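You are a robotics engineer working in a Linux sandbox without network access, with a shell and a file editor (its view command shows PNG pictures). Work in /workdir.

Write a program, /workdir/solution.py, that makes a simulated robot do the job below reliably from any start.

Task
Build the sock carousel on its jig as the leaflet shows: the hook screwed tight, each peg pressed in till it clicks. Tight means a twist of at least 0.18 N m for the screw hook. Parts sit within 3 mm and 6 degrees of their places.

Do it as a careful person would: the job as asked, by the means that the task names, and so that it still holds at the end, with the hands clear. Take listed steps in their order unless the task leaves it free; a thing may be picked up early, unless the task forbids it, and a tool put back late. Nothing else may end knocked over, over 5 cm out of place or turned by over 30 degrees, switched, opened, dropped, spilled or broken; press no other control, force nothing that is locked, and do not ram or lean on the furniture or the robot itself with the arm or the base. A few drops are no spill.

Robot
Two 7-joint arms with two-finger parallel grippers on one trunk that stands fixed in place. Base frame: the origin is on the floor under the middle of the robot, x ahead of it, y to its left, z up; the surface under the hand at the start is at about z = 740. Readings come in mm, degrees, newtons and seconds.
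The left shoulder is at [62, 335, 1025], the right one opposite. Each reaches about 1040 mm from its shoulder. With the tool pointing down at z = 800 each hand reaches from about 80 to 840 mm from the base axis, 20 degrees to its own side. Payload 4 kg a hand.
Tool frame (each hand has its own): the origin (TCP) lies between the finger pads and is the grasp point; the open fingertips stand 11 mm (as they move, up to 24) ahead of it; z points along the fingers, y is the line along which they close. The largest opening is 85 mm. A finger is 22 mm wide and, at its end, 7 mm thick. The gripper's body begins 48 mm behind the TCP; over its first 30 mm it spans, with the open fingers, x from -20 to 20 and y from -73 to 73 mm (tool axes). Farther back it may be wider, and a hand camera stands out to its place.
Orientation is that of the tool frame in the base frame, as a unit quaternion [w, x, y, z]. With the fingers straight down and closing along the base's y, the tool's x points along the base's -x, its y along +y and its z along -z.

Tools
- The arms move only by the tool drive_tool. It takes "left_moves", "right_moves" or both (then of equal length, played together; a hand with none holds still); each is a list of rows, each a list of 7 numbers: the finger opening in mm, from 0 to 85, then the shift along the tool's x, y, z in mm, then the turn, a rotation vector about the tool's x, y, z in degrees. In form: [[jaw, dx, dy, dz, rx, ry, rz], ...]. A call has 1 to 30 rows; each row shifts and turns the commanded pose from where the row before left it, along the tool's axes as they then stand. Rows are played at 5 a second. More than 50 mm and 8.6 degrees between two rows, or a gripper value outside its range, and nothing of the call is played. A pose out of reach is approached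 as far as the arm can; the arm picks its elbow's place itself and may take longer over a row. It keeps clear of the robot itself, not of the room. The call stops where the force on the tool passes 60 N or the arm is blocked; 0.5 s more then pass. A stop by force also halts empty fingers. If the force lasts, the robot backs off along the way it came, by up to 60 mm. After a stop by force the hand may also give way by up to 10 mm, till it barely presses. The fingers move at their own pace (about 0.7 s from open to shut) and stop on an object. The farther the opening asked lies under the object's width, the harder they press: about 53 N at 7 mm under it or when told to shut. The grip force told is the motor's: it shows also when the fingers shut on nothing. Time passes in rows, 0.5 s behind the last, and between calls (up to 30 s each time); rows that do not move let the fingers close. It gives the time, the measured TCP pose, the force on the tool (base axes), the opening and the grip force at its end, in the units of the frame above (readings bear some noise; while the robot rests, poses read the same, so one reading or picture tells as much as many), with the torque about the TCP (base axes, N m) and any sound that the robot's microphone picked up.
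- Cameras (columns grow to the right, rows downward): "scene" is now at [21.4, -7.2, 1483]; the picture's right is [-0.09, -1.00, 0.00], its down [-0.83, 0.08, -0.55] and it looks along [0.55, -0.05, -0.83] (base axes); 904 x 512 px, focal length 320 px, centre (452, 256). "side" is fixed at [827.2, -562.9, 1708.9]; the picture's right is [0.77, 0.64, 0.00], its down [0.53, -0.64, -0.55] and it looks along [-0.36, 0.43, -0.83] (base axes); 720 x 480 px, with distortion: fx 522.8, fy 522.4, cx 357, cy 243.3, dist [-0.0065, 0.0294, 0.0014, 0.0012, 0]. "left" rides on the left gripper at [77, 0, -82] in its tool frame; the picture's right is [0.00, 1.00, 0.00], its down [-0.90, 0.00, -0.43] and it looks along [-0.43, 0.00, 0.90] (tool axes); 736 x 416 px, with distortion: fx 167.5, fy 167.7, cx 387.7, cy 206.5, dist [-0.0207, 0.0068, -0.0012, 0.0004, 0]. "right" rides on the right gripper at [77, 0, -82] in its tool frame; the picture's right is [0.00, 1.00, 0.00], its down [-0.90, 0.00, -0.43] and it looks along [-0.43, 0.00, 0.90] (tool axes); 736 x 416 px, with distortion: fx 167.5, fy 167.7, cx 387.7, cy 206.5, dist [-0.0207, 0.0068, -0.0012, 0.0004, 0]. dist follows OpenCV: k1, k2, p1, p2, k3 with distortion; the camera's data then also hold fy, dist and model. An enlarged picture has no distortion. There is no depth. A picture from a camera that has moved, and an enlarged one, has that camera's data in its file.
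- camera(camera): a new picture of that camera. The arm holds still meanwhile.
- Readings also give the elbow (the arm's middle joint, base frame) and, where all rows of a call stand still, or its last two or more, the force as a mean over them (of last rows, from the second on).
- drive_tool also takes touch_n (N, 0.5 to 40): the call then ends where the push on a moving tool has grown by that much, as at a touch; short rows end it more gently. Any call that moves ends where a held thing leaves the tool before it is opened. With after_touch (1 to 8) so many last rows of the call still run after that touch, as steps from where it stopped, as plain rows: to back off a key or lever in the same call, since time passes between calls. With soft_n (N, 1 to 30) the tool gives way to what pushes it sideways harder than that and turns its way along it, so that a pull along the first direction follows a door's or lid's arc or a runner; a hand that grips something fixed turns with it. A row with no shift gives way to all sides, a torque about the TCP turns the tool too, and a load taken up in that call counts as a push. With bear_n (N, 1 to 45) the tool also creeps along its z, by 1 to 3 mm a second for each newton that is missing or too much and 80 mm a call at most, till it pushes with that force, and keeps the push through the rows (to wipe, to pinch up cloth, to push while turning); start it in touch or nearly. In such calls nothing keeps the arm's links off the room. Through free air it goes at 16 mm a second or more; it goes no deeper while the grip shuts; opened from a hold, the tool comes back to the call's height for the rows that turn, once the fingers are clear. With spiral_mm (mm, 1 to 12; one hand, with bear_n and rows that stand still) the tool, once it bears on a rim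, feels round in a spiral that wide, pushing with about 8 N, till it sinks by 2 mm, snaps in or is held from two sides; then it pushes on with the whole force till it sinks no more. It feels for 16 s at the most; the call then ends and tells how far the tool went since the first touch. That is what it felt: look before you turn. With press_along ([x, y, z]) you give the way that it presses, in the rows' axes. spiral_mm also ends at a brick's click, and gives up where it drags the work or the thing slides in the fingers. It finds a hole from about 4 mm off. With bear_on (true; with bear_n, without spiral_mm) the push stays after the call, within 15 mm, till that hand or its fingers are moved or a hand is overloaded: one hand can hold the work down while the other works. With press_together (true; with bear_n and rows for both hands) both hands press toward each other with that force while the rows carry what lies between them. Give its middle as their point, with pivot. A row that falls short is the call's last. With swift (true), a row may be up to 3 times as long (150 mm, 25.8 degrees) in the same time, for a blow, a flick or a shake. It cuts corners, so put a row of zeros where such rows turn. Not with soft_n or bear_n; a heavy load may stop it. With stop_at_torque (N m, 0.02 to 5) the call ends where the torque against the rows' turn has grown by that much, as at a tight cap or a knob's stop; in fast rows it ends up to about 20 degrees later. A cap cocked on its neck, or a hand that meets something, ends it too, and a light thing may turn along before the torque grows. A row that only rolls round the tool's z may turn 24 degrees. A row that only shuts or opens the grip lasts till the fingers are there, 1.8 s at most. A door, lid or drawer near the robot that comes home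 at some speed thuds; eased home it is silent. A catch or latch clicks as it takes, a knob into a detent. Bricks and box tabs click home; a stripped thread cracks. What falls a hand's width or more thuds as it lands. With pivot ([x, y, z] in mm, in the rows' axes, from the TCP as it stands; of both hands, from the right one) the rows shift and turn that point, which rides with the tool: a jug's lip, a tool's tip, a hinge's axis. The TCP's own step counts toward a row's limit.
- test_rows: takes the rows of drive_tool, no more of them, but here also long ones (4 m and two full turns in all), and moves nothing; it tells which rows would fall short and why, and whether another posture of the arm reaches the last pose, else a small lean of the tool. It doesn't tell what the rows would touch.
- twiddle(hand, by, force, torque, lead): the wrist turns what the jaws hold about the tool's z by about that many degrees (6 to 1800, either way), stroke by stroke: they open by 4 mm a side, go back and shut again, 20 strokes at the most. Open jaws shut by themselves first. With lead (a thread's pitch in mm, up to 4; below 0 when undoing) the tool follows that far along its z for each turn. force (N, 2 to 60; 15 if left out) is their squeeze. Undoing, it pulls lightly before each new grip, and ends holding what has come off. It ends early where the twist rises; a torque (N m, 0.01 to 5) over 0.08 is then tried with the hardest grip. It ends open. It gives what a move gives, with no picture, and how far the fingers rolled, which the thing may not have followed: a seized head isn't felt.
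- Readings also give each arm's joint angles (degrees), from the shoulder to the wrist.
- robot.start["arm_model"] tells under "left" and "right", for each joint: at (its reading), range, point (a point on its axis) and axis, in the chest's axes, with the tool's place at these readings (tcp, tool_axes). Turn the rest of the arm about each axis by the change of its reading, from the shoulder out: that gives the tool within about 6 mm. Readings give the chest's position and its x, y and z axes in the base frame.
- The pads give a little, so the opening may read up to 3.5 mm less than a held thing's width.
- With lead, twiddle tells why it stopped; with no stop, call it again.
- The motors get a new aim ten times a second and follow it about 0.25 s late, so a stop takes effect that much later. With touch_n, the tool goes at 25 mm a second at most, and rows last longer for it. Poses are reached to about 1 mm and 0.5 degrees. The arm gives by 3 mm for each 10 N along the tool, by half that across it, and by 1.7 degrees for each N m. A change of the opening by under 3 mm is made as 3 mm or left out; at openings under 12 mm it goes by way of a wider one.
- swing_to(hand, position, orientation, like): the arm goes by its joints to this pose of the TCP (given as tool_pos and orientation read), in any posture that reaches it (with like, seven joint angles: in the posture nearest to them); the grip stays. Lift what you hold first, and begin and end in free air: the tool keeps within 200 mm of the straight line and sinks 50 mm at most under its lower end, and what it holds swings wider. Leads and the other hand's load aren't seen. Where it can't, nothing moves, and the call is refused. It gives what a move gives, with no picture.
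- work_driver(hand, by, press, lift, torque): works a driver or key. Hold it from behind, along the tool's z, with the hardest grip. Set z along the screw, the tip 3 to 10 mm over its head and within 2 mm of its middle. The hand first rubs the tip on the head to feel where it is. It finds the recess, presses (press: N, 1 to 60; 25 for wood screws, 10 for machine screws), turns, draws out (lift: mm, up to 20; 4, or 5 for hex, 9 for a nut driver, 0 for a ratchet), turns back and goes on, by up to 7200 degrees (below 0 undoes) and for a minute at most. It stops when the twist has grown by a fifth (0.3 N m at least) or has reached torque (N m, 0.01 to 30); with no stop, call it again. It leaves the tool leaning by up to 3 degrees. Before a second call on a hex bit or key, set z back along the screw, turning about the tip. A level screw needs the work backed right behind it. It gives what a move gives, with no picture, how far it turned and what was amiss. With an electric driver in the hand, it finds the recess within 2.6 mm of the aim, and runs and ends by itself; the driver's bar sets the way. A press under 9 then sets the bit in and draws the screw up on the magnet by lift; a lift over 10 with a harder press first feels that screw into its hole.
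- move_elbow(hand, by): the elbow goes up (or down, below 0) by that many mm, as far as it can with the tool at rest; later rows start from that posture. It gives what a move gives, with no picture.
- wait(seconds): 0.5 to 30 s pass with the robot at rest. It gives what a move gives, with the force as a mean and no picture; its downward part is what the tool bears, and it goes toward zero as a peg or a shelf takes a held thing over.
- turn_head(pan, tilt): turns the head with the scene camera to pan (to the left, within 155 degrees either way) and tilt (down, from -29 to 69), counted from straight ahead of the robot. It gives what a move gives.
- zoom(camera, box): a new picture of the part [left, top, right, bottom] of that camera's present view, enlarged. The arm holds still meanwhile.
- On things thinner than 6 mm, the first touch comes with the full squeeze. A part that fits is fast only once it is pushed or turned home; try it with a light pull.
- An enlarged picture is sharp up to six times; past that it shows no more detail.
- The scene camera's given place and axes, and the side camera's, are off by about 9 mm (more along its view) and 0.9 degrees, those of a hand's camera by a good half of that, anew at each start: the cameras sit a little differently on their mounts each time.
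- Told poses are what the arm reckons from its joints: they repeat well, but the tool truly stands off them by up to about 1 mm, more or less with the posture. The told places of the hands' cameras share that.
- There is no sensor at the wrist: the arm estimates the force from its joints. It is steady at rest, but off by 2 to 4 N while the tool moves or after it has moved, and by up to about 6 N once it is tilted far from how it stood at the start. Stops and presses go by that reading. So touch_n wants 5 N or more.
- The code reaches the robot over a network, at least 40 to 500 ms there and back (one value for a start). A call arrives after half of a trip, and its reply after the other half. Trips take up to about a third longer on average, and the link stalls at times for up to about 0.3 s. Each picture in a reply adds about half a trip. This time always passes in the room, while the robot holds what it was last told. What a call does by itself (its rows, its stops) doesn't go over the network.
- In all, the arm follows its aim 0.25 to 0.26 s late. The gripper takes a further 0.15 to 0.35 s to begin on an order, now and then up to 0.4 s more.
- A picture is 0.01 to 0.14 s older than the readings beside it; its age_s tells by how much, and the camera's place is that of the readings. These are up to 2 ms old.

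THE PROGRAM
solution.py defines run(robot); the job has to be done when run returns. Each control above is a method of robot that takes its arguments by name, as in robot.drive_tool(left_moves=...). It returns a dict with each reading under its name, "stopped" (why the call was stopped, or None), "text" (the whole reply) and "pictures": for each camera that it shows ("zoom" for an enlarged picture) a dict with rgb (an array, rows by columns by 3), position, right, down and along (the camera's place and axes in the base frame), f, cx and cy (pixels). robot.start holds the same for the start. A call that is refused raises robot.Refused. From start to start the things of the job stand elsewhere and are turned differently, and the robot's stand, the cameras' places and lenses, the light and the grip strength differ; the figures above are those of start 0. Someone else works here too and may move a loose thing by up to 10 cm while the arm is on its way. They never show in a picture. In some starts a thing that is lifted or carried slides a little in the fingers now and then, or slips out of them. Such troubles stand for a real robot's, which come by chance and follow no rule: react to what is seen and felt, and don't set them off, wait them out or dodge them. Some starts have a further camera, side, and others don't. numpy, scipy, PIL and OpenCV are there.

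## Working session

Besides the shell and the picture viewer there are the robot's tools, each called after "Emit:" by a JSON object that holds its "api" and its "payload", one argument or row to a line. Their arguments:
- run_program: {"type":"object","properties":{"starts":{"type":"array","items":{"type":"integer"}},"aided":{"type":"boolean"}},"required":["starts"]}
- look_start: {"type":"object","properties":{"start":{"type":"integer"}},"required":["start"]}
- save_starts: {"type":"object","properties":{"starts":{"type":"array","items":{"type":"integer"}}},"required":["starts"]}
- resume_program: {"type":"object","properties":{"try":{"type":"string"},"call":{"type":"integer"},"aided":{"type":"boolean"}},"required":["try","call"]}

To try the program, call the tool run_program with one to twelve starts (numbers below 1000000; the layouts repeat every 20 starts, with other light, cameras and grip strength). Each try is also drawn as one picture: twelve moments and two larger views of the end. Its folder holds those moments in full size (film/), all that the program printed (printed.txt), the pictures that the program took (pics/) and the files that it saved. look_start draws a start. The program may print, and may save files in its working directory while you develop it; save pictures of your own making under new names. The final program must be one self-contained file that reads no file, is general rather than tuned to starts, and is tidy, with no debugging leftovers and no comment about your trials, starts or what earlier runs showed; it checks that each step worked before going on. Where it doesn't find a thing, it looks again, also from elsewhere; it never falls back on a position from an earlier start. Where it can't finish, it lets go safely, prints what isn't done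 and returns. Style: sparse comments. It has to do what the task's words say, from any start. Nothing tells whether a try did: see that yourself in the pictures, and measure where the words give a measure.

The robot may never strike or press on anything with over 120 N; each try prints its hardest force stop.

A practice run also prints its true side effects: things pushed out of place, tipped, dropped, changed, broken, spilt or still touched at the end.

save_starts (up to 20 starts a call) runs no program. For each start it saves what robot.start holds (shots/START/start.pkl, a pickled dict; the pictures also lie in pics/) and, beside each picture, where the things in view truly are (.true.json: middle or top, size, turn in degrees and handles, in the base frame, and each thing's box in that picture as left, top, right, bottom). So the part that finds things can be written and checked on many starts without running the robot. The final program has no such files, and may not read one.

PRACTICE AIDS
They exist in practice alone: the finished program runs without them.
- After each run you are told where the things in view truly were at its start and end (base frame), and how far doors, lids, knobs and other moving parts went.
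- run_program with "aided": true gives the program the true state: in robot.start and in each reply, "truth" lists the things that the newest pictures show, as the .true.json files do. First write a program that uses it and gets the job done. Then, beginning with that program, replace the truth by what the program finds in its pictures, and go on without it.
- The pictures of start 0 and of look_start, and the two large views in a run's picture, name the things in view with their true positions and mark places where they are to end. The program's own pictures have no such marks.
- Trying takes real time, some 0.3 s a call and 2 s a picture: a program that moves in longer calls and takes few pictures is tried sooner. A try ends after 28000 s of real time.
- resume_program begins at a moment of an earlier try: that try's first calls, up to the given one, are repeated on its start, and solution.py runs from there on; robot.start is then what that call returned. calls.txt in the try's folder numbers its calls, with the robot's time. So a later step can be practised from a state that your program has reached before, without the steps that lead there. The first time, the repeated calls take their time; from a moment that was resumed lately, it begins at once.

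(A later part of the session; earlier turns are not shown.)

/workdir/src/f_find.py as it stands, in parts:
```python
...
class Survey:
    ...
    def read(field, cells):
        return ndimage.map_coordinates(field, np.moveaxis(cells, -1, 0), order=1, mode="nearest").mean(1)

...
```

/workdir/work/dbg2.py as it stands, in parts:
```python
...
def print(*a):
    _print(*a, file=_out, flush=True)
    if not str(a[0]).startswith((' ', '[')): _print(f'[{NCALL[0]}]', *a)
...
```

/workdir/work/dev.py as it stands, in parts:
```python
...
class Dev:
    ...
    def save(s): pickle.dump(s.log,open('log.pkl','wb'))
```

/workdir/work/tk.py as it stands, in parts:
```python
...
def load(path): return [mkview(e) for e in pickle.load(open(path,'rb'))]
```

```bash
cd /workdir; python - <<'E'
import json,glob
fs=sorted(glob.glob('runs/058_start1013/pics/*_zoom.json'))
zs=[l.split() for l in open('runs/058_start1013/calls.txt') if 'zoom' in l]
print(len(fs),len(zs))
print(open(fs[0]).read()[:600])
for f,z in zip(fs,zs):
    d=json.load(open(f))
    print(f[-13:-5],z[0],z[1],[round(x) for x in d['position']],[round(x,2) for x in d['along']], d.get('camera'))
E
```

```text
220 220
{"position": [480.1, 156.1, 1161.3], "right": [1.0, 0.003, 0.0008], "down": [0.0023, -0.9054, 0.4245], "along": [0.002, -0.4245, -0.9054], "f": 275.1, "cx": 368.9, "cy": 342.7, "age_s": 0.055}
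013_zoom 10 27.4 [480, 156, 1161] [0.0, -0.42, -0.91] None
017_zoom 13 31.2 [481, 456, 1161] [-0.0, -0.43, -0.9] None
023_zoom 18 38.3 [480, -158, 1162] [0.01, 0.43, -0.9] None
026_zoom 21 42.3 [479, -455, 1160] [-0.0, 0.43, -0.9] None
030_zoom 24 48.2 [451, -80, 1036] [0.03, 0.13, -0.99] None
034_zoom 27 51.4 [545, -184, 978] [-0.35, 0.55, -0.76] None
037_zoom 30 54.4 [504, -55, 1034] [-0.18, 0.03, -0.98] None
041_zoom 33 57.6 [601, 60, 963] [-0.58, -0.42, -0.7] None
044_zoom 36 61.3 [471, 60, 1012] [-0.05, -0.43, -0.9] None
048_zoom 39 64.3 [442, -27, 1037] [0.06, -0.07, -1.0] None
051_zoom 42 67.5 [297, -36, 980] [0.64, -0.04, -0.76] None
058_zoom 47 80.7 [457, -14, 1038] [0.02, -0.13, -0.99] None
062_zoom 50 84.8 [563, 76, 979] [-0.42, -0.49, -0.76] None
066_zoom 53 87.7 [504, -46, 1036] [-0.18, -0.01, -0.98] None
069_zoom 56 90.8 [560, -146, 963] [-0.51, 0.5, -0.7] None
073_zoom 59 93.8 [457, -155, 1016] [0.01, 0.43, -0.9] None
076_zoom 62 96.7 [441, -64, 1039] [0.06, 0.07, -1.0] None
080_zoom 65 99.8 [297, -37, 980] [0.65, -0.04, -0.76] None
087_zoom 70 117.3 [694, 69, 918] [-0.12, -0.26, -0.96] None
091_zoom 73 122.7 [694, 69, 855] [-0.11, -0.26, -0.96] None
095_zoom 76 127.3 [694, 69, 914] [-0.11, -0.26, -0.96] None
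098_zoom 79 131.3 [522, -48, 944] [-0.28, -0.01, -0.96] None
099_zoom 80 131.8 [522, -48, 944] [-0.28, -0.01, -0.96] None
108_zoom 87 142.9 [522, -47, 968] [-0.28, -0.02, -0.96] None
114_zoom 92 151.1 [503, 351, 909] [0.05, -0.43, -0.9] None
117_zoom 95 156.6 [504, 349, 850] [0.05, -0.43, -0.9] None
121_zoom 98 160.4 [504, 350, 910] [0.05, -0.43, -0.9] None
126_zoom 102 169.3 [467, -51, 957] [0.3, 0.31, -0.9] None
127_zoom 103 169.8 [467, -51, 957] [0.3, 0.31, -0.9] None
135_zoom 110 182.0 [464, -48, 975] [0.31, 0.3, -0.9] None
141_zoom 115 194.0 [382, 342, 918] [-0.08, -0.27, -0.96] None
145_zoom 118 199.3 [379, 344, 859] [-0.08, -0.27, -0.96] None
148_zoom 121 203.2 [380, 345, 919] [-0.08, -0.27, -0.96] None
151_zoom 124 208.9 [559, -145, 964] [-0.2, 0.19, -0.96] None
152_zoom 125 209.4 [559, -145, 964] [-0.2, 0.19, -0.96] None
159_zoom 131 218.8 [560, -146, 986] [-0.2, 0.2, -0.96] None
165_zoom 136 227.6 [683, 230, 908] [-0.11, 0.41, -0.9] None
168_zoom 139 232.2 [684, 232, 849] [-0.11, 0.41, -0.9] None
172_zoom 142 236.7 [683, 231, 909] [-0.11, 0.42, -0.9] None
175_zoom 145 240.6 [461, -50, 956] [-0.31, 0.31, -0.9] None
176_zoom 146 241.0 [462, -50, 956] [-0.31, 0.31, -0.9] None
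183_zoom 152 250.5 [462, -50, 976] [-0.31, 0.31, -0.9] None
186_zoom 155 254.4 [680, 152, 896] [-0.54, -0.18, -0.82] None
189_zoom 158 259.1 [680, 152, 838] [-0.54, -0.17, -0.82] None
192_zoom 161 263.1 [679, 152, 897] [-0.54, -0.18, -0.82] None
196_zoom 164 269.4 [332, -181, 946] [0.4, 0.39, -0.83] None
197_zoom 165 269.9 [331, -181, 946] [0.4, 0.39, -0.83] None
205_zoom 172 281.6 [333, -182, 967] [0.39, 0.4, -0.83] None
210_zoom 177 291.9 [774, -431, 903] [-0.42, 0.08, -0.9] None
214_zoom 180 297.3 [774, -428, 841] [-0.42, 0.08, -0.9] None
217_zoom 183 301.6 [774, -428, 901] [-0.43, 0.08, -0.9] None
220_zoom 186 306.2 [539, -54, 970] [-0.43, 0.04, -0.9] None
221_zoom 187 306.7 [539, -54, 970] [-0.44, 0.03, -0.9] None
229_zoom 194 320.4 [538, -57, 982] [-0.43, 0.04, -0.9] None
232_zoom 197 325.5 [654, -479, 906] [-0.39, 0.18, -0.9] None
236_zoom 200 330.8 [654, -479, 848] [-0.39, 0.18, -0.9] None
239_zoom 203 334.9 [654, -479, 910] [-0.39, 0.18, -0.9] None
244_zoom 208 344.5 [403, -389, 878] [0.0, 0.96, -0.28] None
245_zoom 209 345.0 [475, -126, 1026] [-0.41, -0.58, -0.7] None
254_zoom 217 359.3 [481, -178, 977] [-0.44, -0.61, -0.66] None
257_zoom 220 364.6 [468, 25, 1019] [-0.04, -0.43, -0.9] None
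258_zoom 221 365.0 [468, 25, 1019] [-0.04, -0.43, -0.9] None
265_zoom 227 374.1 [470, 24, 1022] [-0.04, -0.41, -0.91] None
266_zoom 228 374.6 [470, 24, 1021] [-0.04, -0.41, -0.91] None
275_zoom 237 388.7 [479, 156, 1162] [-0.01, -0.44, -0.9] None
279_zoom 240 391.9 [480, 458, 1162] [-0.0, -0.43, -0.9] None
284_zoom 245 398.4 [478, -155, 1161] [0.0, 0.43, -0.9] None
287_zoom 248 402.4 [483, -456, 1159] [-0.0, 0.44, -0.9] None
290_zoom 251 407.8 [454, -84, 1082] [0.03, 0.12, -0.99] None
293_zoom 254 411.0 [550, -187, 1023] [-0.34, 0.55, -0.76] None
297_zoom 257 413.9 [508, -59, 1079] [-0.18, 0.04, -0.98] None
300_zoom 260 417.3 [609, 52, 1008] [-0.58, -0.41, -0.7] None
303_zoom 263 420.5 [478, 57, 1059] [-0.06, -0.43, -0.9] None
306_zoom 266 424.2 [448, -31, 1082] [0.06, -0.07, -1.0] None
309_zoom 269 427.4 [301, -37, 1025] [0.65, -0.06, -0.76] None
315_zoom 274 439.1 [445, 22, 1021] [0.1, -0.4, -0.91] None
316_zoom 275 439.6 [445, 22, 1021] [0.1, -0.4, -0.91] None
324_zoom 283 453.0 [479, 156, 1164] [-0.0, -0.43, -0.9] None
327_zoom 286 456.9 [482, 457, 1160] [-0.0, -0.43, -0.9] None
333_zoom 291 463.9 [482, -158, 1160] [0.0, 0.43, -0.9] None
336_zoom 294 467.8 [479, -455, 1160] [-0.01, 0.43, -0.9] None
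339_zoom 297 472.5 [455, -82, 1081] [0.03, 0.13, -0.99] None
342_zoom 300 476.0 [548, -188, 1024] [-0.34, 0.55, -0.76] None
345_zoom 303 479.6 [509, -60, 1078] [-0.18, 0.04, -0.98] None
348_zoom 306 483.5 [608, 54, 1010] [-0.58, -0.41, -0.7] None
351_zoom 309 486.5 [477, 56, 1058] [-0.06, -0.43, -0.9] None
355_zoom 312 489.6 [448, -31, 1082] [0.06, -0.08, -1.0] None
358_zoom 315 493.6 [302, -37, 1023] [0.64, -0.05, -0.76] None
363_zoom 320 506.0 [469, 20, 1022] [-0.04, -0.36, -0.93] None
364_zoom 321 506.5 [469, 20, 1022] [-0.04, -0.36, -0.93] None
373_zoom 329 519.8 [478, 156, 1164] [0.0, -0.43, -0.9] None
376_zoom 332 523.1 [481, 457, 1161] [-0.0, -0.43, -0.9] None
381_zoom 337 529.6 [480, -157, 1162] [0.0, 0.43, -0.9] None
384_zoom 340 532.8 [480, -457, 1161] [-0.0, 0.43, -0.9] None
387_zoom 343 538.2 [454, -83, 1080] [0.03, 0.12, -0.99] None
390_zoom 346 541.4 [549, -187, 1024] [-0.34, 0.55, -0.76] None
394_zoom 349 545.0 [507, -59, 1078] [-0.18, 0.04, -0.98] None
397_zoom 352 548.4 [608, 53, 1006] [-0.59, -0.42, -0.7] None
400_zoom 355 551.5 [478, 57, 1059] [-0.06, -0.43, -0.9] None
403_zoom 358 554.5 [447, -31, 1082] [0.06, -0.07, -1.0] None
406_zoom 361 557.6 [301, -37, 1023] [0.65, -0.05, -0.76] None
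411_zoom 366 570.0 [494, 11, 1027] [-0.14, -0.3, -0.94] None
412_zoom 367 570.5 [494, 11, 1027] [-0.14, -0.3, -0.94] None
421_zoom 375 583.9 [480, 157, 1163] [-0.0, -0.44, -0.9] None
424_zoom 378 587.2 [480, 457, 1162] [-0.0, -0.43, -0.9] None
429_zoom 383 594.2 [480, -158, 1161] [-0.0, 0.43, -0.9] None
432_zoom 386 598.0 [481, -455, 1160] [-0.0, 0.43, -0.9] None
435_zoom 389 602.7 [454, -81, 1080] [0.03, 0.13, -0.99] None
439_zoom 392 605.9 [549, -189, 1023] [-0.34, 0.56, -0.76] None
442_zoom 395 609.8 [508, -60, 1078] [-0.18, 0.03, -0.98] None
445_zoom 398 612.9 [608, 53, 1008] [-0.58, -0.41, -0.7] None
448_zoom 401 616.1 [477, 56, 1058] [-0.06, -0.42, -0.9] None
451_zoom 404 619.0 [448, -30, 1082] [0.06, -0.07, -1.0] None
454_zoom 407 622.1 [301, -36, 1024] [0.65, -0.06, -0.76] None
459_zoom 412 634.9 [493, 10, 1027] [-0.14, -0.3, -0.94] None
460_zoom 413 635.3 [493, 10, 1027] [-0.14, -0.3, -0.94] None
469_zoom 421 648.6 [479, 156, 1162] [-0.01, -0.44, -0.9] None
472_zoom 424 651.8 [481, 457, 1164] [-0.0, -0.42, -0.91] None
477_zoom 429 658.2 [482, -156, 1160] [-0.0, 0.43, -0.9] None
480_zoom 432 661.4 [479, -458, 1159] [-0.0, 0.43, -0.9] None
483_zoom 435 666.7 [455, -81, 1082] [0.03, 0.12, -0.99] None
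486_zoom 438 670.6 [549, -186, 1022] [-0.35, 0.55, -0.76] None
490_zoom 441 673.6 [507, -60, 1079] [-0.18, 0.04, -0.98] None
493_zoom 444 676.8 [608, 53, 1008] [-0.58, -0.41, -0.7] None
496_zoom 447 679.7 [477, 56, 1060] [-0.06, -0.42, -0.9] None
499_zoom 450 683.0 [448, -31, 1082] [0.06, -0.07, -1.0] None
502_zoom 453 686.3 [302, -36, 1025] [0.64, -0.05, -0.77] None
507_zoom 458 697.4 [490, 10, 1027] [-0.14, -0.3, -0.94] None
508_zoom 459 697.9 [491, 10, 1027] [-0.14, -0.3, -0.94] None
517_zoom 467 711.2 [480, 156, 1164] [-0.0, -0.43, -0.9] None
520_zoom 470 715.1 [479, 455, 1161] [-0.0, -0.43, -0.9] None
525_zoom 475 723.0 [482, -158, 1161] [-0.0, 0.43, -0.9] None
528_zoom 478 726.9 [479, -454, 1159] [-0.0, 0.43, -0.9] None
531_zoom 481 732.4 [453, -84, 1082] [0.04, 0.13, -0.99] None
534_zoom 484 736.4 [549, -186, 1023] [-0.34, 0.55, -0.76] None
537_zoom 487 739.3 [507, -59, 1080] [-0.18, 0.04, -0.98] None
540_zoom 490 742.6 [609, 53, 1006] [-0.59, -0.41, -0.7] None
543_zoom 493 745.5 [477, 57, 1058] [-0.06, -0.43, -0.9] None
546_zoom 496 748.4 [448, -32, 1082] [0.06, -0.07, -1.0] None
550_zoom 499 751.6 [302, -37, 1023] [0.65, -0.05, -0.76] None
555_zoom 504 762.7 [468, 16, 1029] [-0.04, -0.34, -0.94] None
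556_zoom 505 763.3 [468, 16, 1029] [-0.03, -0.34, -0.94] None
564_zoom 513 777.3 [481, 159, 1164] [-0.0, -0.44, -0.9] None
567_zoom 516 781.3 [479, 455, 1164] [-0.0, -0.43, -0.91] None
573_zoom 521 788.4 [480, -157, 1160] [-0.01, 0.43, -0.9] None
576_zoom 524 792.5 [479, -455, 1159] [0.0, 0.43, -0.9] None
579_zoom 527 797.5 [454, -82, 1080] [0.03, 0.12, -0.99] None
582_zoom 530 800.8 [549, -188, 1025] [-0.34, 0.55, -0.76] None
585_zoom 533 804.5 [508, -61, 1078] [-0.18, 0.04, -0.98] None
588_zoom 536 807.7 [608, 53, 1009] [-0.58, -0.41, -0.7] None
591_zoom 539 810.6 [477, 57, 1059] [-0.06, -0.43, -0.9] None
594_zoom 542 813.6 [448, -32, 1083] [0.06, -0.07, -1.0] None
597_zoom 545 816.9 [301, -37, 1022] [0.65, -0.06, -0.76] None
602_zoom 550 828.0 [490, 6, 1028] [-0.12, -0.25, -0.96] None
603_zoom 551 828.4 [491, 7, 1028] [-0.12, -0.25, -0.96] None
612_zoom 559 843.2 [480, 158, 1164] [-0.01, -0.44, -0.9] None
615_zoom 562 847.0 [479, 455, 1162] [0.0, -0.43, -0.9] None
620_zoom 567 853.4 [481, -156, 1159] [0.0, 0.43, -0.9] None
623_zoom 570 857.4 [480, -456, 1159] [-0.0, 0.43, -0.9] None
626_zoom 573 862.9 [454, -84, 1083] [0.03, 0.13, -0.99] None
629_zoom 576 866.9 [549, -185, 1022] [-0.35, 0.55, -0.76] None
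632_zoom 579 869.9 [508, -58, 1080] [-0.18, 0.03, -0.98] None
635_zoom 582 873.2 [608, 52, 1008] [-0.59, -0.41, -0.7] None
639_zoom 585 876.1 [476, 57, 1057] [-0.06, -0.43, -0.9] None
642_zoom 588 879.1 [449, -32, 1083] [0.05, -0.07, -1.0] None
645_zoom 591 882.5 [301, -37, 1024] [0.65, -0.06, -0.76] None
650_zoom 596 894.4 [469, 11, 1031] [-0.02, -0.24, -0.97] None
651_zoom 597 894.8 [469, 11, 1031] [-0.02, -0.24, -0.97] None
659_zoom 605 907.9 [480, 155, 1162] [-0.01, -0.43, -0.9] None
662_zoom 608 912.2 [479, 457, 1161] [0.0, -0.43, -0.9] None
667_zoom 613 919.5 [480, -156, 1161] [0.0, 0.43, -0.9] None
671_zoom 616 923.6 [480, -455, 1158] [0.01, 0.43, -0.9] None
674_zoom 619 928.4 [454, -82, 1081] [0.03, 0.13, -0.99] None
677_zoom 622 932.5 [549, -189, 1022] [-0.35, 0.56, -0.76] None
680_zoom 625 935.5 [508, -58, 1079] [-0.18, 0.04, -0.98] None
683_zoom 628 938.9 [609, 52, 1007] [-0.58, -0.41, -0.7] None
686_zoom 631 942.0 [477, 56, 1060] [-0.05, -0.43, -0.9] None
689_zoom 634 944.9 [447, -31, 1082] [0.06, -0.07, -1.0] None
692_zoom 637 948.0 [301, -37, 1023] [0.65, -0.05, -0.76] None
697_zoom 642 959.0 [488, 3, 1029] [-0.1, -0.22, -0.97] None
698_zoom 643 959.5 [488, 4, 1029] [-0.1, -0.22, -0.97] None
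707_zoom 651 974.0 [478, 158, 1164] [-0.0, -0.43, -0.9] None
710_zoom 654 977.9 [480, 455, 1162] [0.0, -0.43, -0.9] None
715_zoom 659 985.0 [481, -158, 1160] [-0.0, 0.43, -0.9] None
718_zoom 662 988.9 [480, -454, 1161] [0.01, 0.43, -0.9] None
721_zoom 665 994.5 [453, -83, 1081] [0.03, 0.13, -0.99] None
724_zoom 668 998.4 [548, -187, 1024] [-0.35, 0.55, -0.76] None
727_zoom 671 1001.4 [508, -59, 1079] [-0.18, 0.04, -0.98] None
730_zoom 674 1004.6 [609, 53, 1008] [-0.58, -0.41, -0.7] None
733_zoom 677 1007.5 [477, 56, 1058] [-0.06, -0.43, -0.9] None
736_zoom 680 1010.4 [448, -32, 1082] [0.06, -0.07, -1.0] None
739_zoom 683 1013.7 [302, -36, 1025] [0.64, -0.05, -0.76] None
744_zoom 688 1024.7 [467, 5, 1031] [-0.02, -0.2, -0.98] None
745_zoom 689 1025.2 [467, 5, 1031] [-0.02, -0.2, -0.98] None
754_zoom 697 1038.6 [479, 156, 1162] [-0.01, -0.43, -0.9] None
757_zoom 700 1041.7 [480, 458, 1161] [-0.0, -0.43, -0.9] None
762_zoom 705 1049.0 [480, -157, 1160] [-0.0, 0.43, -0.9] None
765_zoom 708 1053.1 [480, -454, 1162] [-0.0, 0.43, -0.9] None
768_zoom 711 1058.8 [455, -84, 1082] [0.03, 0.13, -0.99] None
771_zoom 714 1062.7 [548, -187, 1023] [-0.34, 0.55, -0.76] None
774_zoom 717 1065.7 [508, -59, 1080] [-0.19, 0.04, -0.98] None
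777_zoom 720 1069.0 [608, 52, 1009] [-0.58, -0.41, -0.7] None
780_zoom 723 1071.9 [478, 57, 1059] [-0.06, -0.43, -0.9] None
783_zoom 726 1074.9 [448, -31, 1082] [0.05, -0.07, -1.0] None
786_zoom 729 1077.9 [301, -37, 1024] [0.64, -0.05, -0.76] None
792_zoom 734 1089.2 [469, 5, 1033] [-0.02, -0.2, -0.98] None
793_zoom 735 1089.6 [469, 6, 1033] [-0.02, -0.2, -0.98] None
801_zoom 743 1102.1 [479, 156, 1160] [-0.01, -0.43, -0.9] None
804_zoom 746 1106.0 [480, 456, 1163] [-0.0, -0.43, -0.9] None
809_zoom 751 1113.3 [480, -157, 1160] [-0.0, 0.43, -0.9] None
812_zoom 754 1116.5 [479, -457, 1159] [0.0, 0.43, -0.9] None
815_zoom 757 1121.4 [454, -81, 1082] [0.03, 0.13, -0.99] None
818_zoom 760 1125.3 [549, -187, 1022] [-0.35, 0.55, -0.76] None
821_zoom 763 1128.2 [508, -58, 1079] [-0.18, 0.03, -0.98] None
824_zoom 766 1132.1 [608, 54, 1008] [-0.58, -0.42, -0.7] None
827_zoom 769 1136.0 [478, 56, 1058] [-0.06, -0.43, -0.9] None
830_zoom 772 1139.0 [447, -32, 1082] [0.06, -0.07, -1.0] None
833_zoom 775 1142.2 [301, -36, 1024] [0.64, -0.06, -0.76] None
839_zoom 780 1153.9 [489, 2, 1034] [-0.08, -0.18, -0.98] None
840_zoom 781 1154.3 [489, 2, 1034] [-0.08, -0.18, -0.98] None
```

```bash
cd /workdir; python - <<'E'
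from PIL import Image
ims=[Image.open(f'runs/058_start1013/pics/{n}_zoom.png') for n in (229,254,257,258,265,266,275,279,315)]
print([i.size for i in ims])
W,H=640,420
o=Image.new('RGB',(W*3,H*3))
for k,i in enumerate(ims):
    i=i.copy(); i.thumbnail((W,H)); o.paste(i,(k%3*W,k//3*H))
o.save('work/m1013.png')
E
```

```text
[(736, 416), (736, 416), (736, 416), (736, 416), (736, 416), (736, 416), (736, 416), (736, 416), (736, 416)]
```

View /workdir/work/m1013.png

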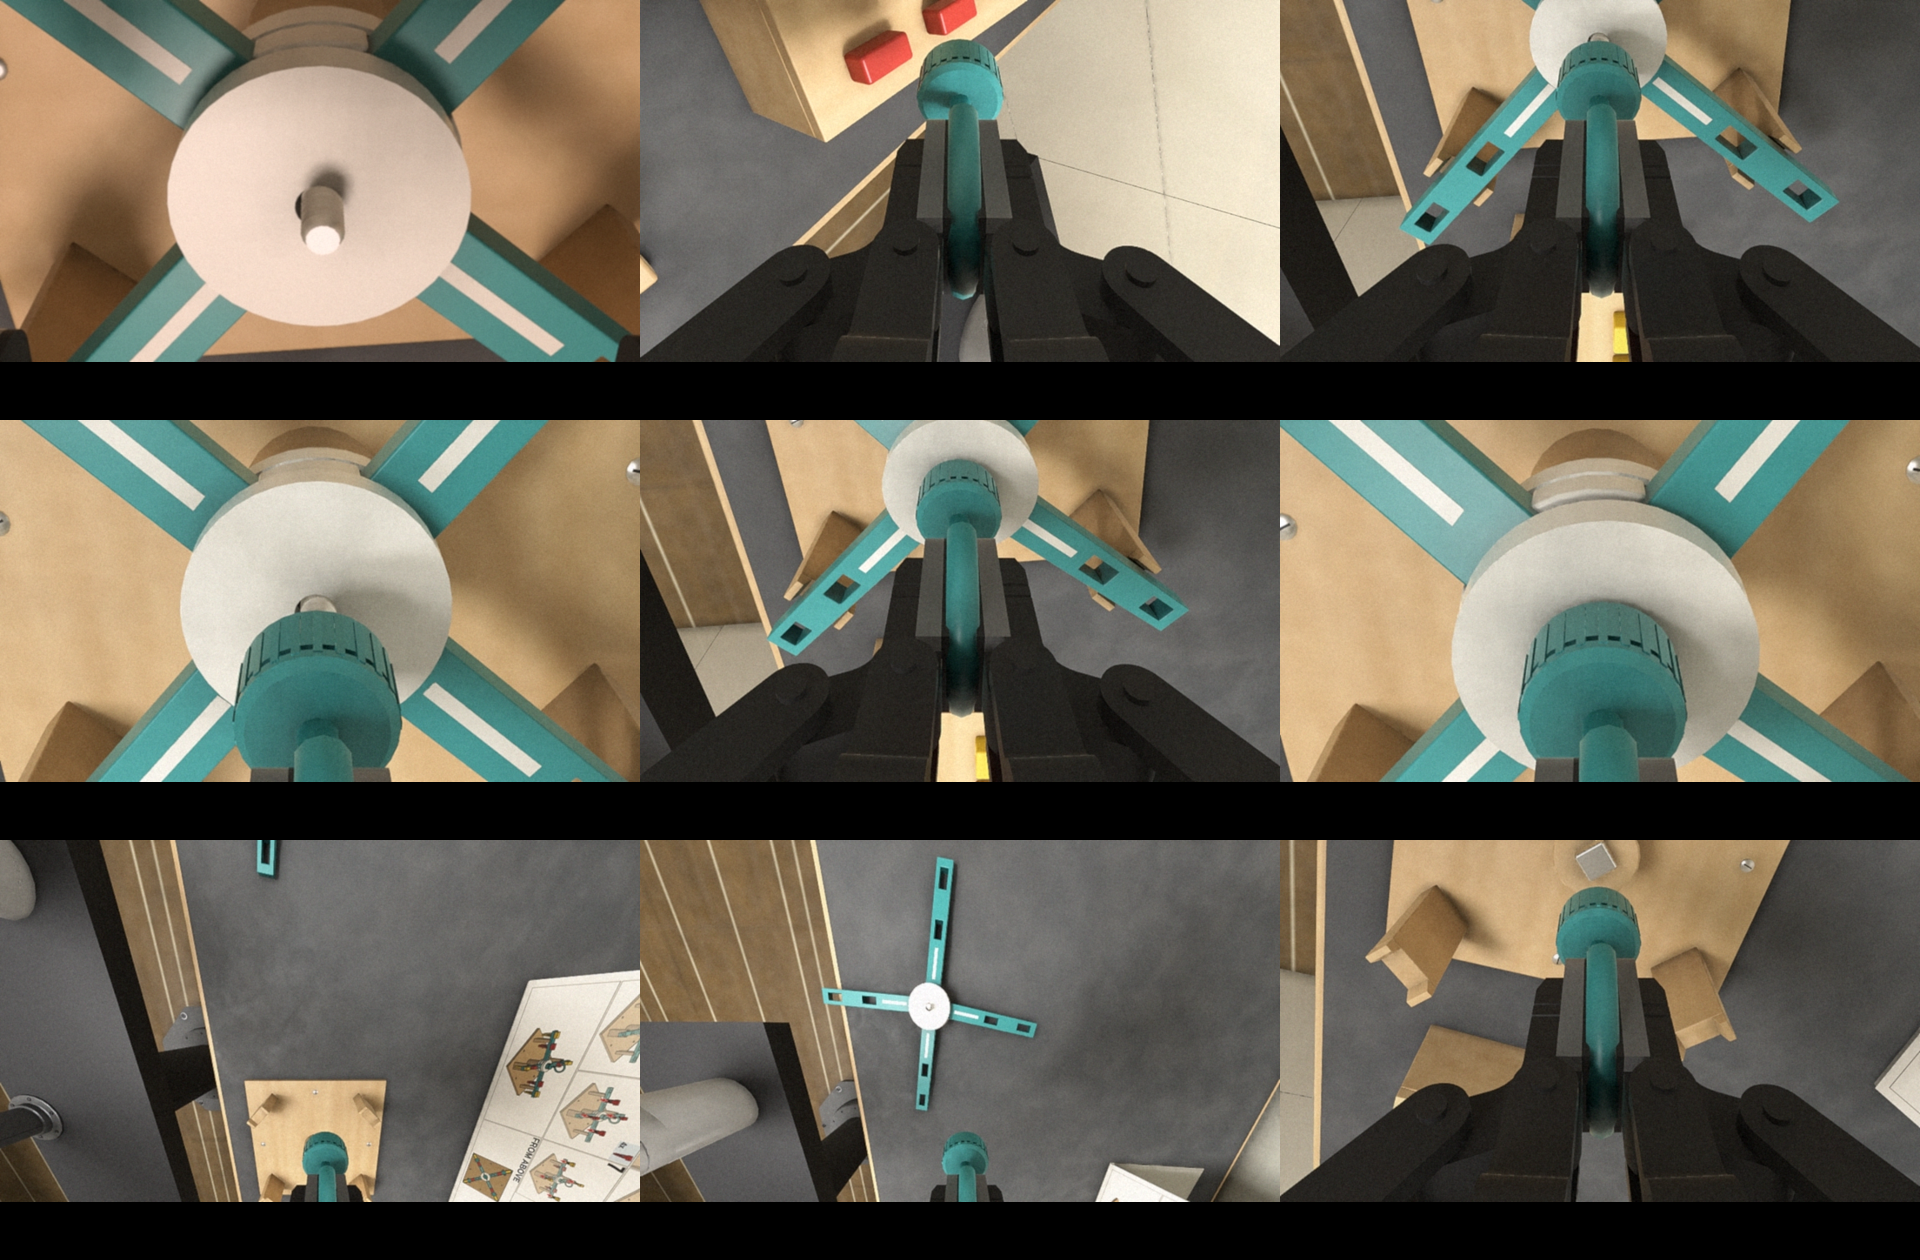

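```bash
cd /workdir; cat src/b_parts.py; cat src/c_kinds.py
```

```text
# ---------------------------------------------------------------- the kit and the gripper

def jig_shape():
    """Origin on the table under the key, x toward one of the forks."""
    s = Shape(3).add(board_shape(), turn(z=45))
    post, fork, screw = Shape(1.5), Shape(2), Shape()
    post.cylinder(0, 0, 22, 12, 69.6)
    post.block(-8, 8, -8, 8, 70, 76)
    post.rectangle(-8, 8, -8, 8, 69.8)
    post.rectangle(-7, 7, -7, 7, 77)
    fork.block(109.6, 123.2, -17.9, 17.9, 12, 82)
    fork.rectangle(109.6, 123.2, -17.9, 17.9, 12)
    for x in (109.6, 123.2):
        fork.line((x, -11, 82.1), (x, 11, 82.1))
    for side in (1, -1):
        y0, y1 = sorted((14 * side, 17.9 * side))
        fork.block(109.6, 123.2, y0, y1, 82, 89.6)
        fork.rectangle(109.6, 123.2, y0, y1, 89.6)
        for x in (109.6, 123.2):
            fork.line((x, 17.9 * side, 12), (x, 17.9 * side, 89.6))
    screw.arc(100.3, 0, 12.5, 4.5)
    for k in range(4):
        s.add(fork, turn(z=90 * k)).add(screw, turn(z=90 * k + 45))
    return s.add(post)


def board_shape():
    s = Shape(3)
    s.box(-119.8, 119.8, -119.8, 119.8, 0, 12, foot=False)
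    return s


def hub_shape():
    s, quarter = Shape(1.2), Shape(1.2)
    s.cylinder(0, 0, 29.1, -2, 10, foot=False)
    s.arc(0, 0, 0, 29.1)
    s.box(-9.7, 9.7, -9.7, 9.7, 10, 21.5)
    s.drum(0, 0, 4, 21.5, 44.4, 8)
    s.tube((0, 0, 21.5), (0, 0, 44.4), 4)
    s.arc(0, 0, 45.3, 3)
    corners = [(10.9, 10.9), (26.8, 10.9), (10.9, 26.8)]
    quarter.prism([*corners[:2], (20.4, 20.4), corners[2]], 10, 21.4)
    for z in (10, 21.4):
        for end in corners[1:]:
            quarter.line((*corners[0], z), (*end, z))
    for corner in corners:
        quarter.line((*corner, 10), (*corner, 21.4))
    quarter.arc(0, 0, 21.4, 28.9, 22, 68)
    quarter.drum(20.1, 0, 2.7, 10, 17.8, 8)
    quarter.tube((20.1, 0, 10), (20.1, 0, 17.8), 2.75)
    quarter.arc(20.1, 0, 18.8, 2.2)
    for k in range(4):
        s.add(quarter, turn(z=90 * k))
    return Shape().add(s, shift(z=2))


def arm_shape():
    """Origin under the middle, x from the pin hole toward the tip."""
    s = Shape(1.5)
    s.box(-74.9, 74.9, -9.9, 9.9, 0, 12)
    s.rectangle(-52.2, -16, -2.05, 2.05, 12)
    s.marks = np.array([(x, 0, z, z == 0) for x in range(-49, -18, 2) for z in (0, 12)], float)
    for z in (0, 12):
        s.arc(-66, 0, z, 3.17)
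        for x in SLOTS.values():
            s.rectangle(x - 10.5, x + 10.5, -5.2, 5.2, z)
    return s


def cover_shape():
    s = Shape(1.5)
    s.cylinder(0, 0, 29, 0, 10)
    s.arc(0, 0, 0, 4.5)
    s.arc(0, 0, 10, 4.5)
    return s


def hook_shape():
    """Origin under the nut, the ring in the x-z plane."""
    s = Shape(1.2, 0.35)
    s.cylinder(0, 0, 14.5, 0, 17.5)
    s.drum(0, 0, 12, 17.5, 19.2)
    s.arc(0, 0, 19.2, 12.1)
    s.drum(0, 0, 2.5, 19, 34, 6)
    path = [(0, 0, 20.5), (0, 0, 34)]
    path += [(20.3 * np.cos(a), 0, 58 + 20.3 * np.sin(a)) for a in np.radians(np.linspace(-44, 188, 14))]
    for a, b in zip(path, path[1:]):
        s.tube(a, b, 3.3)
    for x, _, z in path[1:]:
        s.block(x - 2.2, x + 2.2, -2.2, 2.2, z - 2.2, z + 2.2)
    return s


def peg_head_shape():
    """Origin under the head, x along it; its edges are rounded."""
    s, r = Shape(1.0, 0.5), 1.8
    x, y, z0, z1 = 14 - r, 7 - r, r, 14 - r
    s.block(-14, 14, -y, y, z0, z1)
    s.block(-x, x, -7, 7, z0, z1)
    s.block(-x, x, -y, y, 0, 14)
    s.block(-13.3, 13.3, -6.3, 6.3, 0.7, 13.3)
    for a in (1, -1):
        for z in (z0, z1):
            s.tube((-x, a * y, z), (x, a * y, z), r)
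            s.tube((a * x, -y, z), (a * x, y, z), r)
        for b in (1, -1):
            s.tube((a * x, b * y, z0), (a * x, b * y, z1), r)
    return s


def peg_shape():
    s, legs, face = peg_head_shape(), Shape(), Shape(1.5)
    s.block(-9.4, 9.4, -4.4, 4.4, -13, 0)
    s.rectangle(-3.5, 3.5, -4.4, 4.4, -59.6)
    legs.prism([(-9.5, -15), (-3.8, -59.6), (3.8, -59.6), (9.5, -15)], -4.4, 4.4)
    lines = [[(9.4, 0), (9.4, -13), (1.6, -13), (1.6, -29)], [(0, -44), (2.2, -47.5), (0, -51)],
             [(2.4, -31), (6.3, -15), (9.5, -15), (5.7, -52), (3.5, -59.6)]]
    for line, side in product(lines, (1, -1)):
        for (x0, z0), (x1, z1) in zip(line, line[1:]):
            face.line((side * x0, z0, 0), (side * x1, z1, 0))
    face.arc(0, -34, 0, 2.3)
    return s.add(legs.add(face, shift(z=4.4)).add(face, shift(z=-4.4)), turn(x=90))


def rest_shape():
    s = Shape(3)
    s.block(-110, 110, -55, 55, 0, 70)
    s.rectangle(-110, 110, -55, 55, 70)
    return s


def leaflet_shape():
    """Origin on the table in the middle of the front edge, x toward the back."""
    s, side = Shape(5), Shape()
    side.prism([(0, 0), (195, 0), (124, 266)], -210, 210)
    s.line((0, -210, 0), (0, 210, 0))
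    for y in (-210, 210):
        s.line((0, y, 0), (124, y, 266))
    return s.add(side, turn(x=90))


def finger_reach(gap):
    """How far the fingertips stand ahead of the TCP."""
    return min(24.2, -32.4 + np.sqrt(57.15 ** 2 - (gap / 2 - 5.3) ** 2))


def gripper_boxes(gap):
    """The two pads first, then the knuckles, the body, the camera and the wrist."""
    tip, y = finger_reach(gap), gap / 2
    finger = [(-11, 11, y, y + 9, tip - 37, tip), (-19, 19, y - 2, y + 22, tip - 58, tip - 37),
              (-19, 19, 0, y / 2 + 47, -62, tip - 58)]
    boxes = [(x0, x1, *sorted((side * y0, side * y1)), z0, z1)
             for x0, x1, y0, y1, z0, z1 in finger for side in (1, -1)]
    return boxes + [(-20, 20, -65 - y / 4, 65 + y / 4, -95, -54), (64, 100, -15, 15, -118, -80),
                    (-55, 38, -38, 38, -125, -82), (-45, 80, -46, 46, -168, -125), (-45, 45, -45, 45, -310, -168)]


@cache
def gripper_shape(gap, camera=True):
    s = Shape()
    for box in gripper_boxes(gap)[:None if camera else 7]:
        s.block(*box)
    return s


@cache
def gripper_cloud(gap):
    """Points on the gripper, and the room that each needs."""
    points, needs = [], []
    for k, box in enumerate(gripper_boxes(gap)):
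        low, high = np.reshape(box, (3, 2)).T
        step = 7 if k < 2 else 13 if k < 8 else 24
        grid = np.stack(np.meshgrid(*[np.linspace(a, b, int((b - a) / step) + 2) for a, b in zip(low, high)]), -1)
        points.append(grid[((grid == low) | (grid == high)).any(-1)])
        needs.append(np.full(len(points[-1]), 1.5 if k < 2 else 4.0 if k < 6 else 7.0))
    return np.vstack(points), np.concatenate(needs)


SLOTS = {"red": 4.2, "yellow": 56.1}
JIG, HUB, ARM, COVER, HOOK = jig_shape(), hub_shape(), arm_shape(), cover_shape(), hook_shape()
HEAD, PEG, REST, LEAFLET = peg_head_shape(), peg_shape(), rest_shape(), leaflet_shape()
HOLES = [shift(x, y, 70) for x in (-75, -25, 25, 75) for y in (-30, 30)]
CAMERA = shift(77, 0, -82) @ turn(z=90) @ turn(x=-25.55)


# ---------------------------------------------------------------- kinds of parts and their seats

class Lie:
    """A usual way for a part to lie on the table.

    `height` is that of its upper side, `yaws` are the turns that give outlines of their own, and
    `twins` the further turns that only its marks tell apart.
    """

    def __init__(self, shape, pose, height, yaws=range(0, 360, 10), twins=(0,)):
        self.shape, self.pose = shape.moved(pose), pose
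        self.height, self.yaws, self.twins = height, yaws, twins


class Grip:
    """The tool's pose in the part's frame."""

    def __init__(self, pose, width, cost=0.0):
        self.pose, self.width, self.cost = pose, width, cost


def pinches(tips, width, yaws=(0, 180), leans=(0, 9, -9, 17, -17, 25, -25), cost=0.0, lie=np.eye(4)):
    """Grips from above with the fingertips at `tips`, leaning about the line along which they close."""
    return [Grip(inv(lie) @ shift(*tips) @ shift(z=11 * abs(np.sin(np.radians(lean)))) @ turn(z=yaw) @ turn(y=lean)
                 @ downward(0, 0, finger_reach(width)), width, cost) for yaw in yaws for lean in leans]


def diameters(z, width, cost=0.0):
    return [((0, 0, z), turn(z=a)[:3, 0], width, cost) for a in range(0, 180, 15)]


class Kind:
    """A kind of part.

    `handles` are (point, closing line, width, cost) for gripping it however it lies. It fits its seat
    at the `turns`, enters it `entry` higher up, and is in once it stands less than `slack` too high.
    """

    def __init__(self, name, shape, colour, lies, grips, handles, turns, entry, slack):
        self.name, self.shape, self.colour = name, shape, colour
        self.lies, self.grips, self.handles = lies, grips, handles
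        self.turns, self.entry, self.slack = turns, entry, slack


def hub_kind():
    lies = [Lie(HUB, np.eye(4), 16, (0,), (0, 22, 45, 67))]
    grips = pinches((0, 0, 3), 58, range(45, 360, 90))
    grips += pinches((0, 0, 3), 58, [a for a in range(0, 360, 15) if a % 90 != 45], cost=0.5)
    return Kind("hub", HUB, "white", lies, grips, diameters(6, 58) + diameters(38, 8, 1), range(0, 360, 90), 8, 4)


def arm_kind():
    lies = [Lie(ARM, np.eye(4), 12, range(0, 180, 4), (0, 180)),
            Lie(ARM, shift(z=12) @ turn(x=180), 12, (), (0, 180))]
    grips = [grip for x, cost in ((-8, 0), (7, 0.3), (-26, 0.6)) for grip in pinches((x, 0, 2.5), 20, cost=cost)]
    handles = [((x, 0, 6), line, width, abs(x) / 40) for x in (-55, -26, 0, 30, 60)
               for line, width in (((0, 1, 0), 20), ((0, 0, 1), 12))]
    return Kind("arm", ARM, "teal", lies, grips, handles, (0,), 12, 3.5)


def cover_kind():
    lies = [Lie(COVER, np.eye(4), 10, (0,))]
    handles = diameters(5, 58) + [(apply(turn(z=a), (20, 0, 5)), (0, 0, 1), 10, 1) for a in range(0, 360, 45)]
    return Kind("cover", COVER, "white", lies, pinches((0, 0, 2), 58, range(0, 360, 10)), handles,
                range(0, 360, 40), 24, 4)


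def hook_kind():
    lies = [Lie(HOOK, shift(-35, 0, 14.4) @ turn(y=96) @ turn(z=roll), 12) for roll in (73, -73)]
    grips = list(RING_GRIPS)
    for lie in lies:
        grips += pinches((-26, 0, 3.5), 28, lie=lie.pose)
    for roll in range(3, 360, 10):
        grips += pinches((9.6, 0, 4.5), 19, (90, 270), (0,), 1.0, turn(y=90) @ turn(z=roll))
    handles = diameters(9, 28) + [((0, 0, 9.6), (0, 0, 1), 19, 2), ((0, 0, 76), (0, 1, 0), 7, 2)]
    return Kind("hook", HOOK, "teal", lies, grips, handles, range(0, 360, 20), 14, 3)


def peg_kind(colour):
    handles = [((0, 0, -17), (1, 0, 0), 19, 0), ((0, 0, -24), (0, 1, 0), 9, 0.5),
               ((0, 0, 7), (0, 1, 0), 14, 1), ((0, 0, 7), (1, 0, 0), 28, 1)]
    return Kind(colour + " peg", PEG, colour, [], pinches((0, 0, 3), 14), handles, (0, 180), 61, 12)


RING_GRIPS = pinches((0, 0, 41), 7, leans=(0,))
THUMBS = [grip for yaw in range(0, 360, 90) for lean in (0, 9, -9, 17, -17)
          for grip in pinches((-6 * np.sign(lean), 0, 14.9), 0, (0,), (lean,), yaw % 180 / 300, turn(z=yaw))]
KINDS = {"hub": hub_kind(), "arm": arm_kind(), "cover": cover_kind(), "hook": hook_kind(),
         "red": peg_kind("red"), "yellow": peg_kind("yellow")}


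class Part:
    """A part that isn't built in. It has a `lie` on the table, stands in a hole, or is `stray`."""

    def __init__(self, kind, pose, lie=None, stray=False):
        self.kind, self.pose, self.lie, self.stray = kind, pose, lie, stray

    @property
    def middle(self):
        return apply(self.pose, self.kind.shape.cloud.mean(0))

    def grips(self):
        grips = list(self.kind.grips)
        if tilt(self.pose) < 6 or (self.lie and self.lie.yaws):
            return grips
        up = self.pose[2, :3]
        for point, line, width, cost in self.kind.handles:
            if abs(up @ line) < 0.55:
                across = unit(np.cross(line, up))
                frame = shift(*point)
                frame[:3, :3] = np.c_[across, line, np.cross(across, line)]
                grips += [grip for grip in pinches((0, 0, -3.5), width, cost=cost, lie=inv(frame))
                          if self.kind.shape.clearance(apply(grip.pose, gripper_cloud(width + 8)[0])).min() > 0]
        return grips


class Seat:
    """A place in the carousel, in the jig's frame, and the seat whose part carries it."""

    def __init__(self, kind, place, base=None):
        self.kind, self.place, self.base = KINDS[kind], place, base
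        self.filled = self.done = False
        self.forced = False     # pushed with full force before, with no click: it had clicked already

    def fill(self, filled):
        """A peg isn't done before it has clicked."""
        self.filled, self.done = bool(filled), bool(filled) and self.kind.shape is not PEG


def carousel():
    hub = Seat("hub", shift(z=69.8))
    arms = [Seat("arm", turn(z=90 * k) @ shift(86.1, 0, 82.4), hub) for k in range(4)]
    cover = Seat("cover", shift(z=94.6), hub)
    pegs = [Seat(colour, arm.place @ shift(x, 0, 12), arm) for colour, x in SLOTS.items() for arm in arms]
    return [hub, *arms, cover, Seat("hook", shift(z=104.6), cover), *pegs]
```

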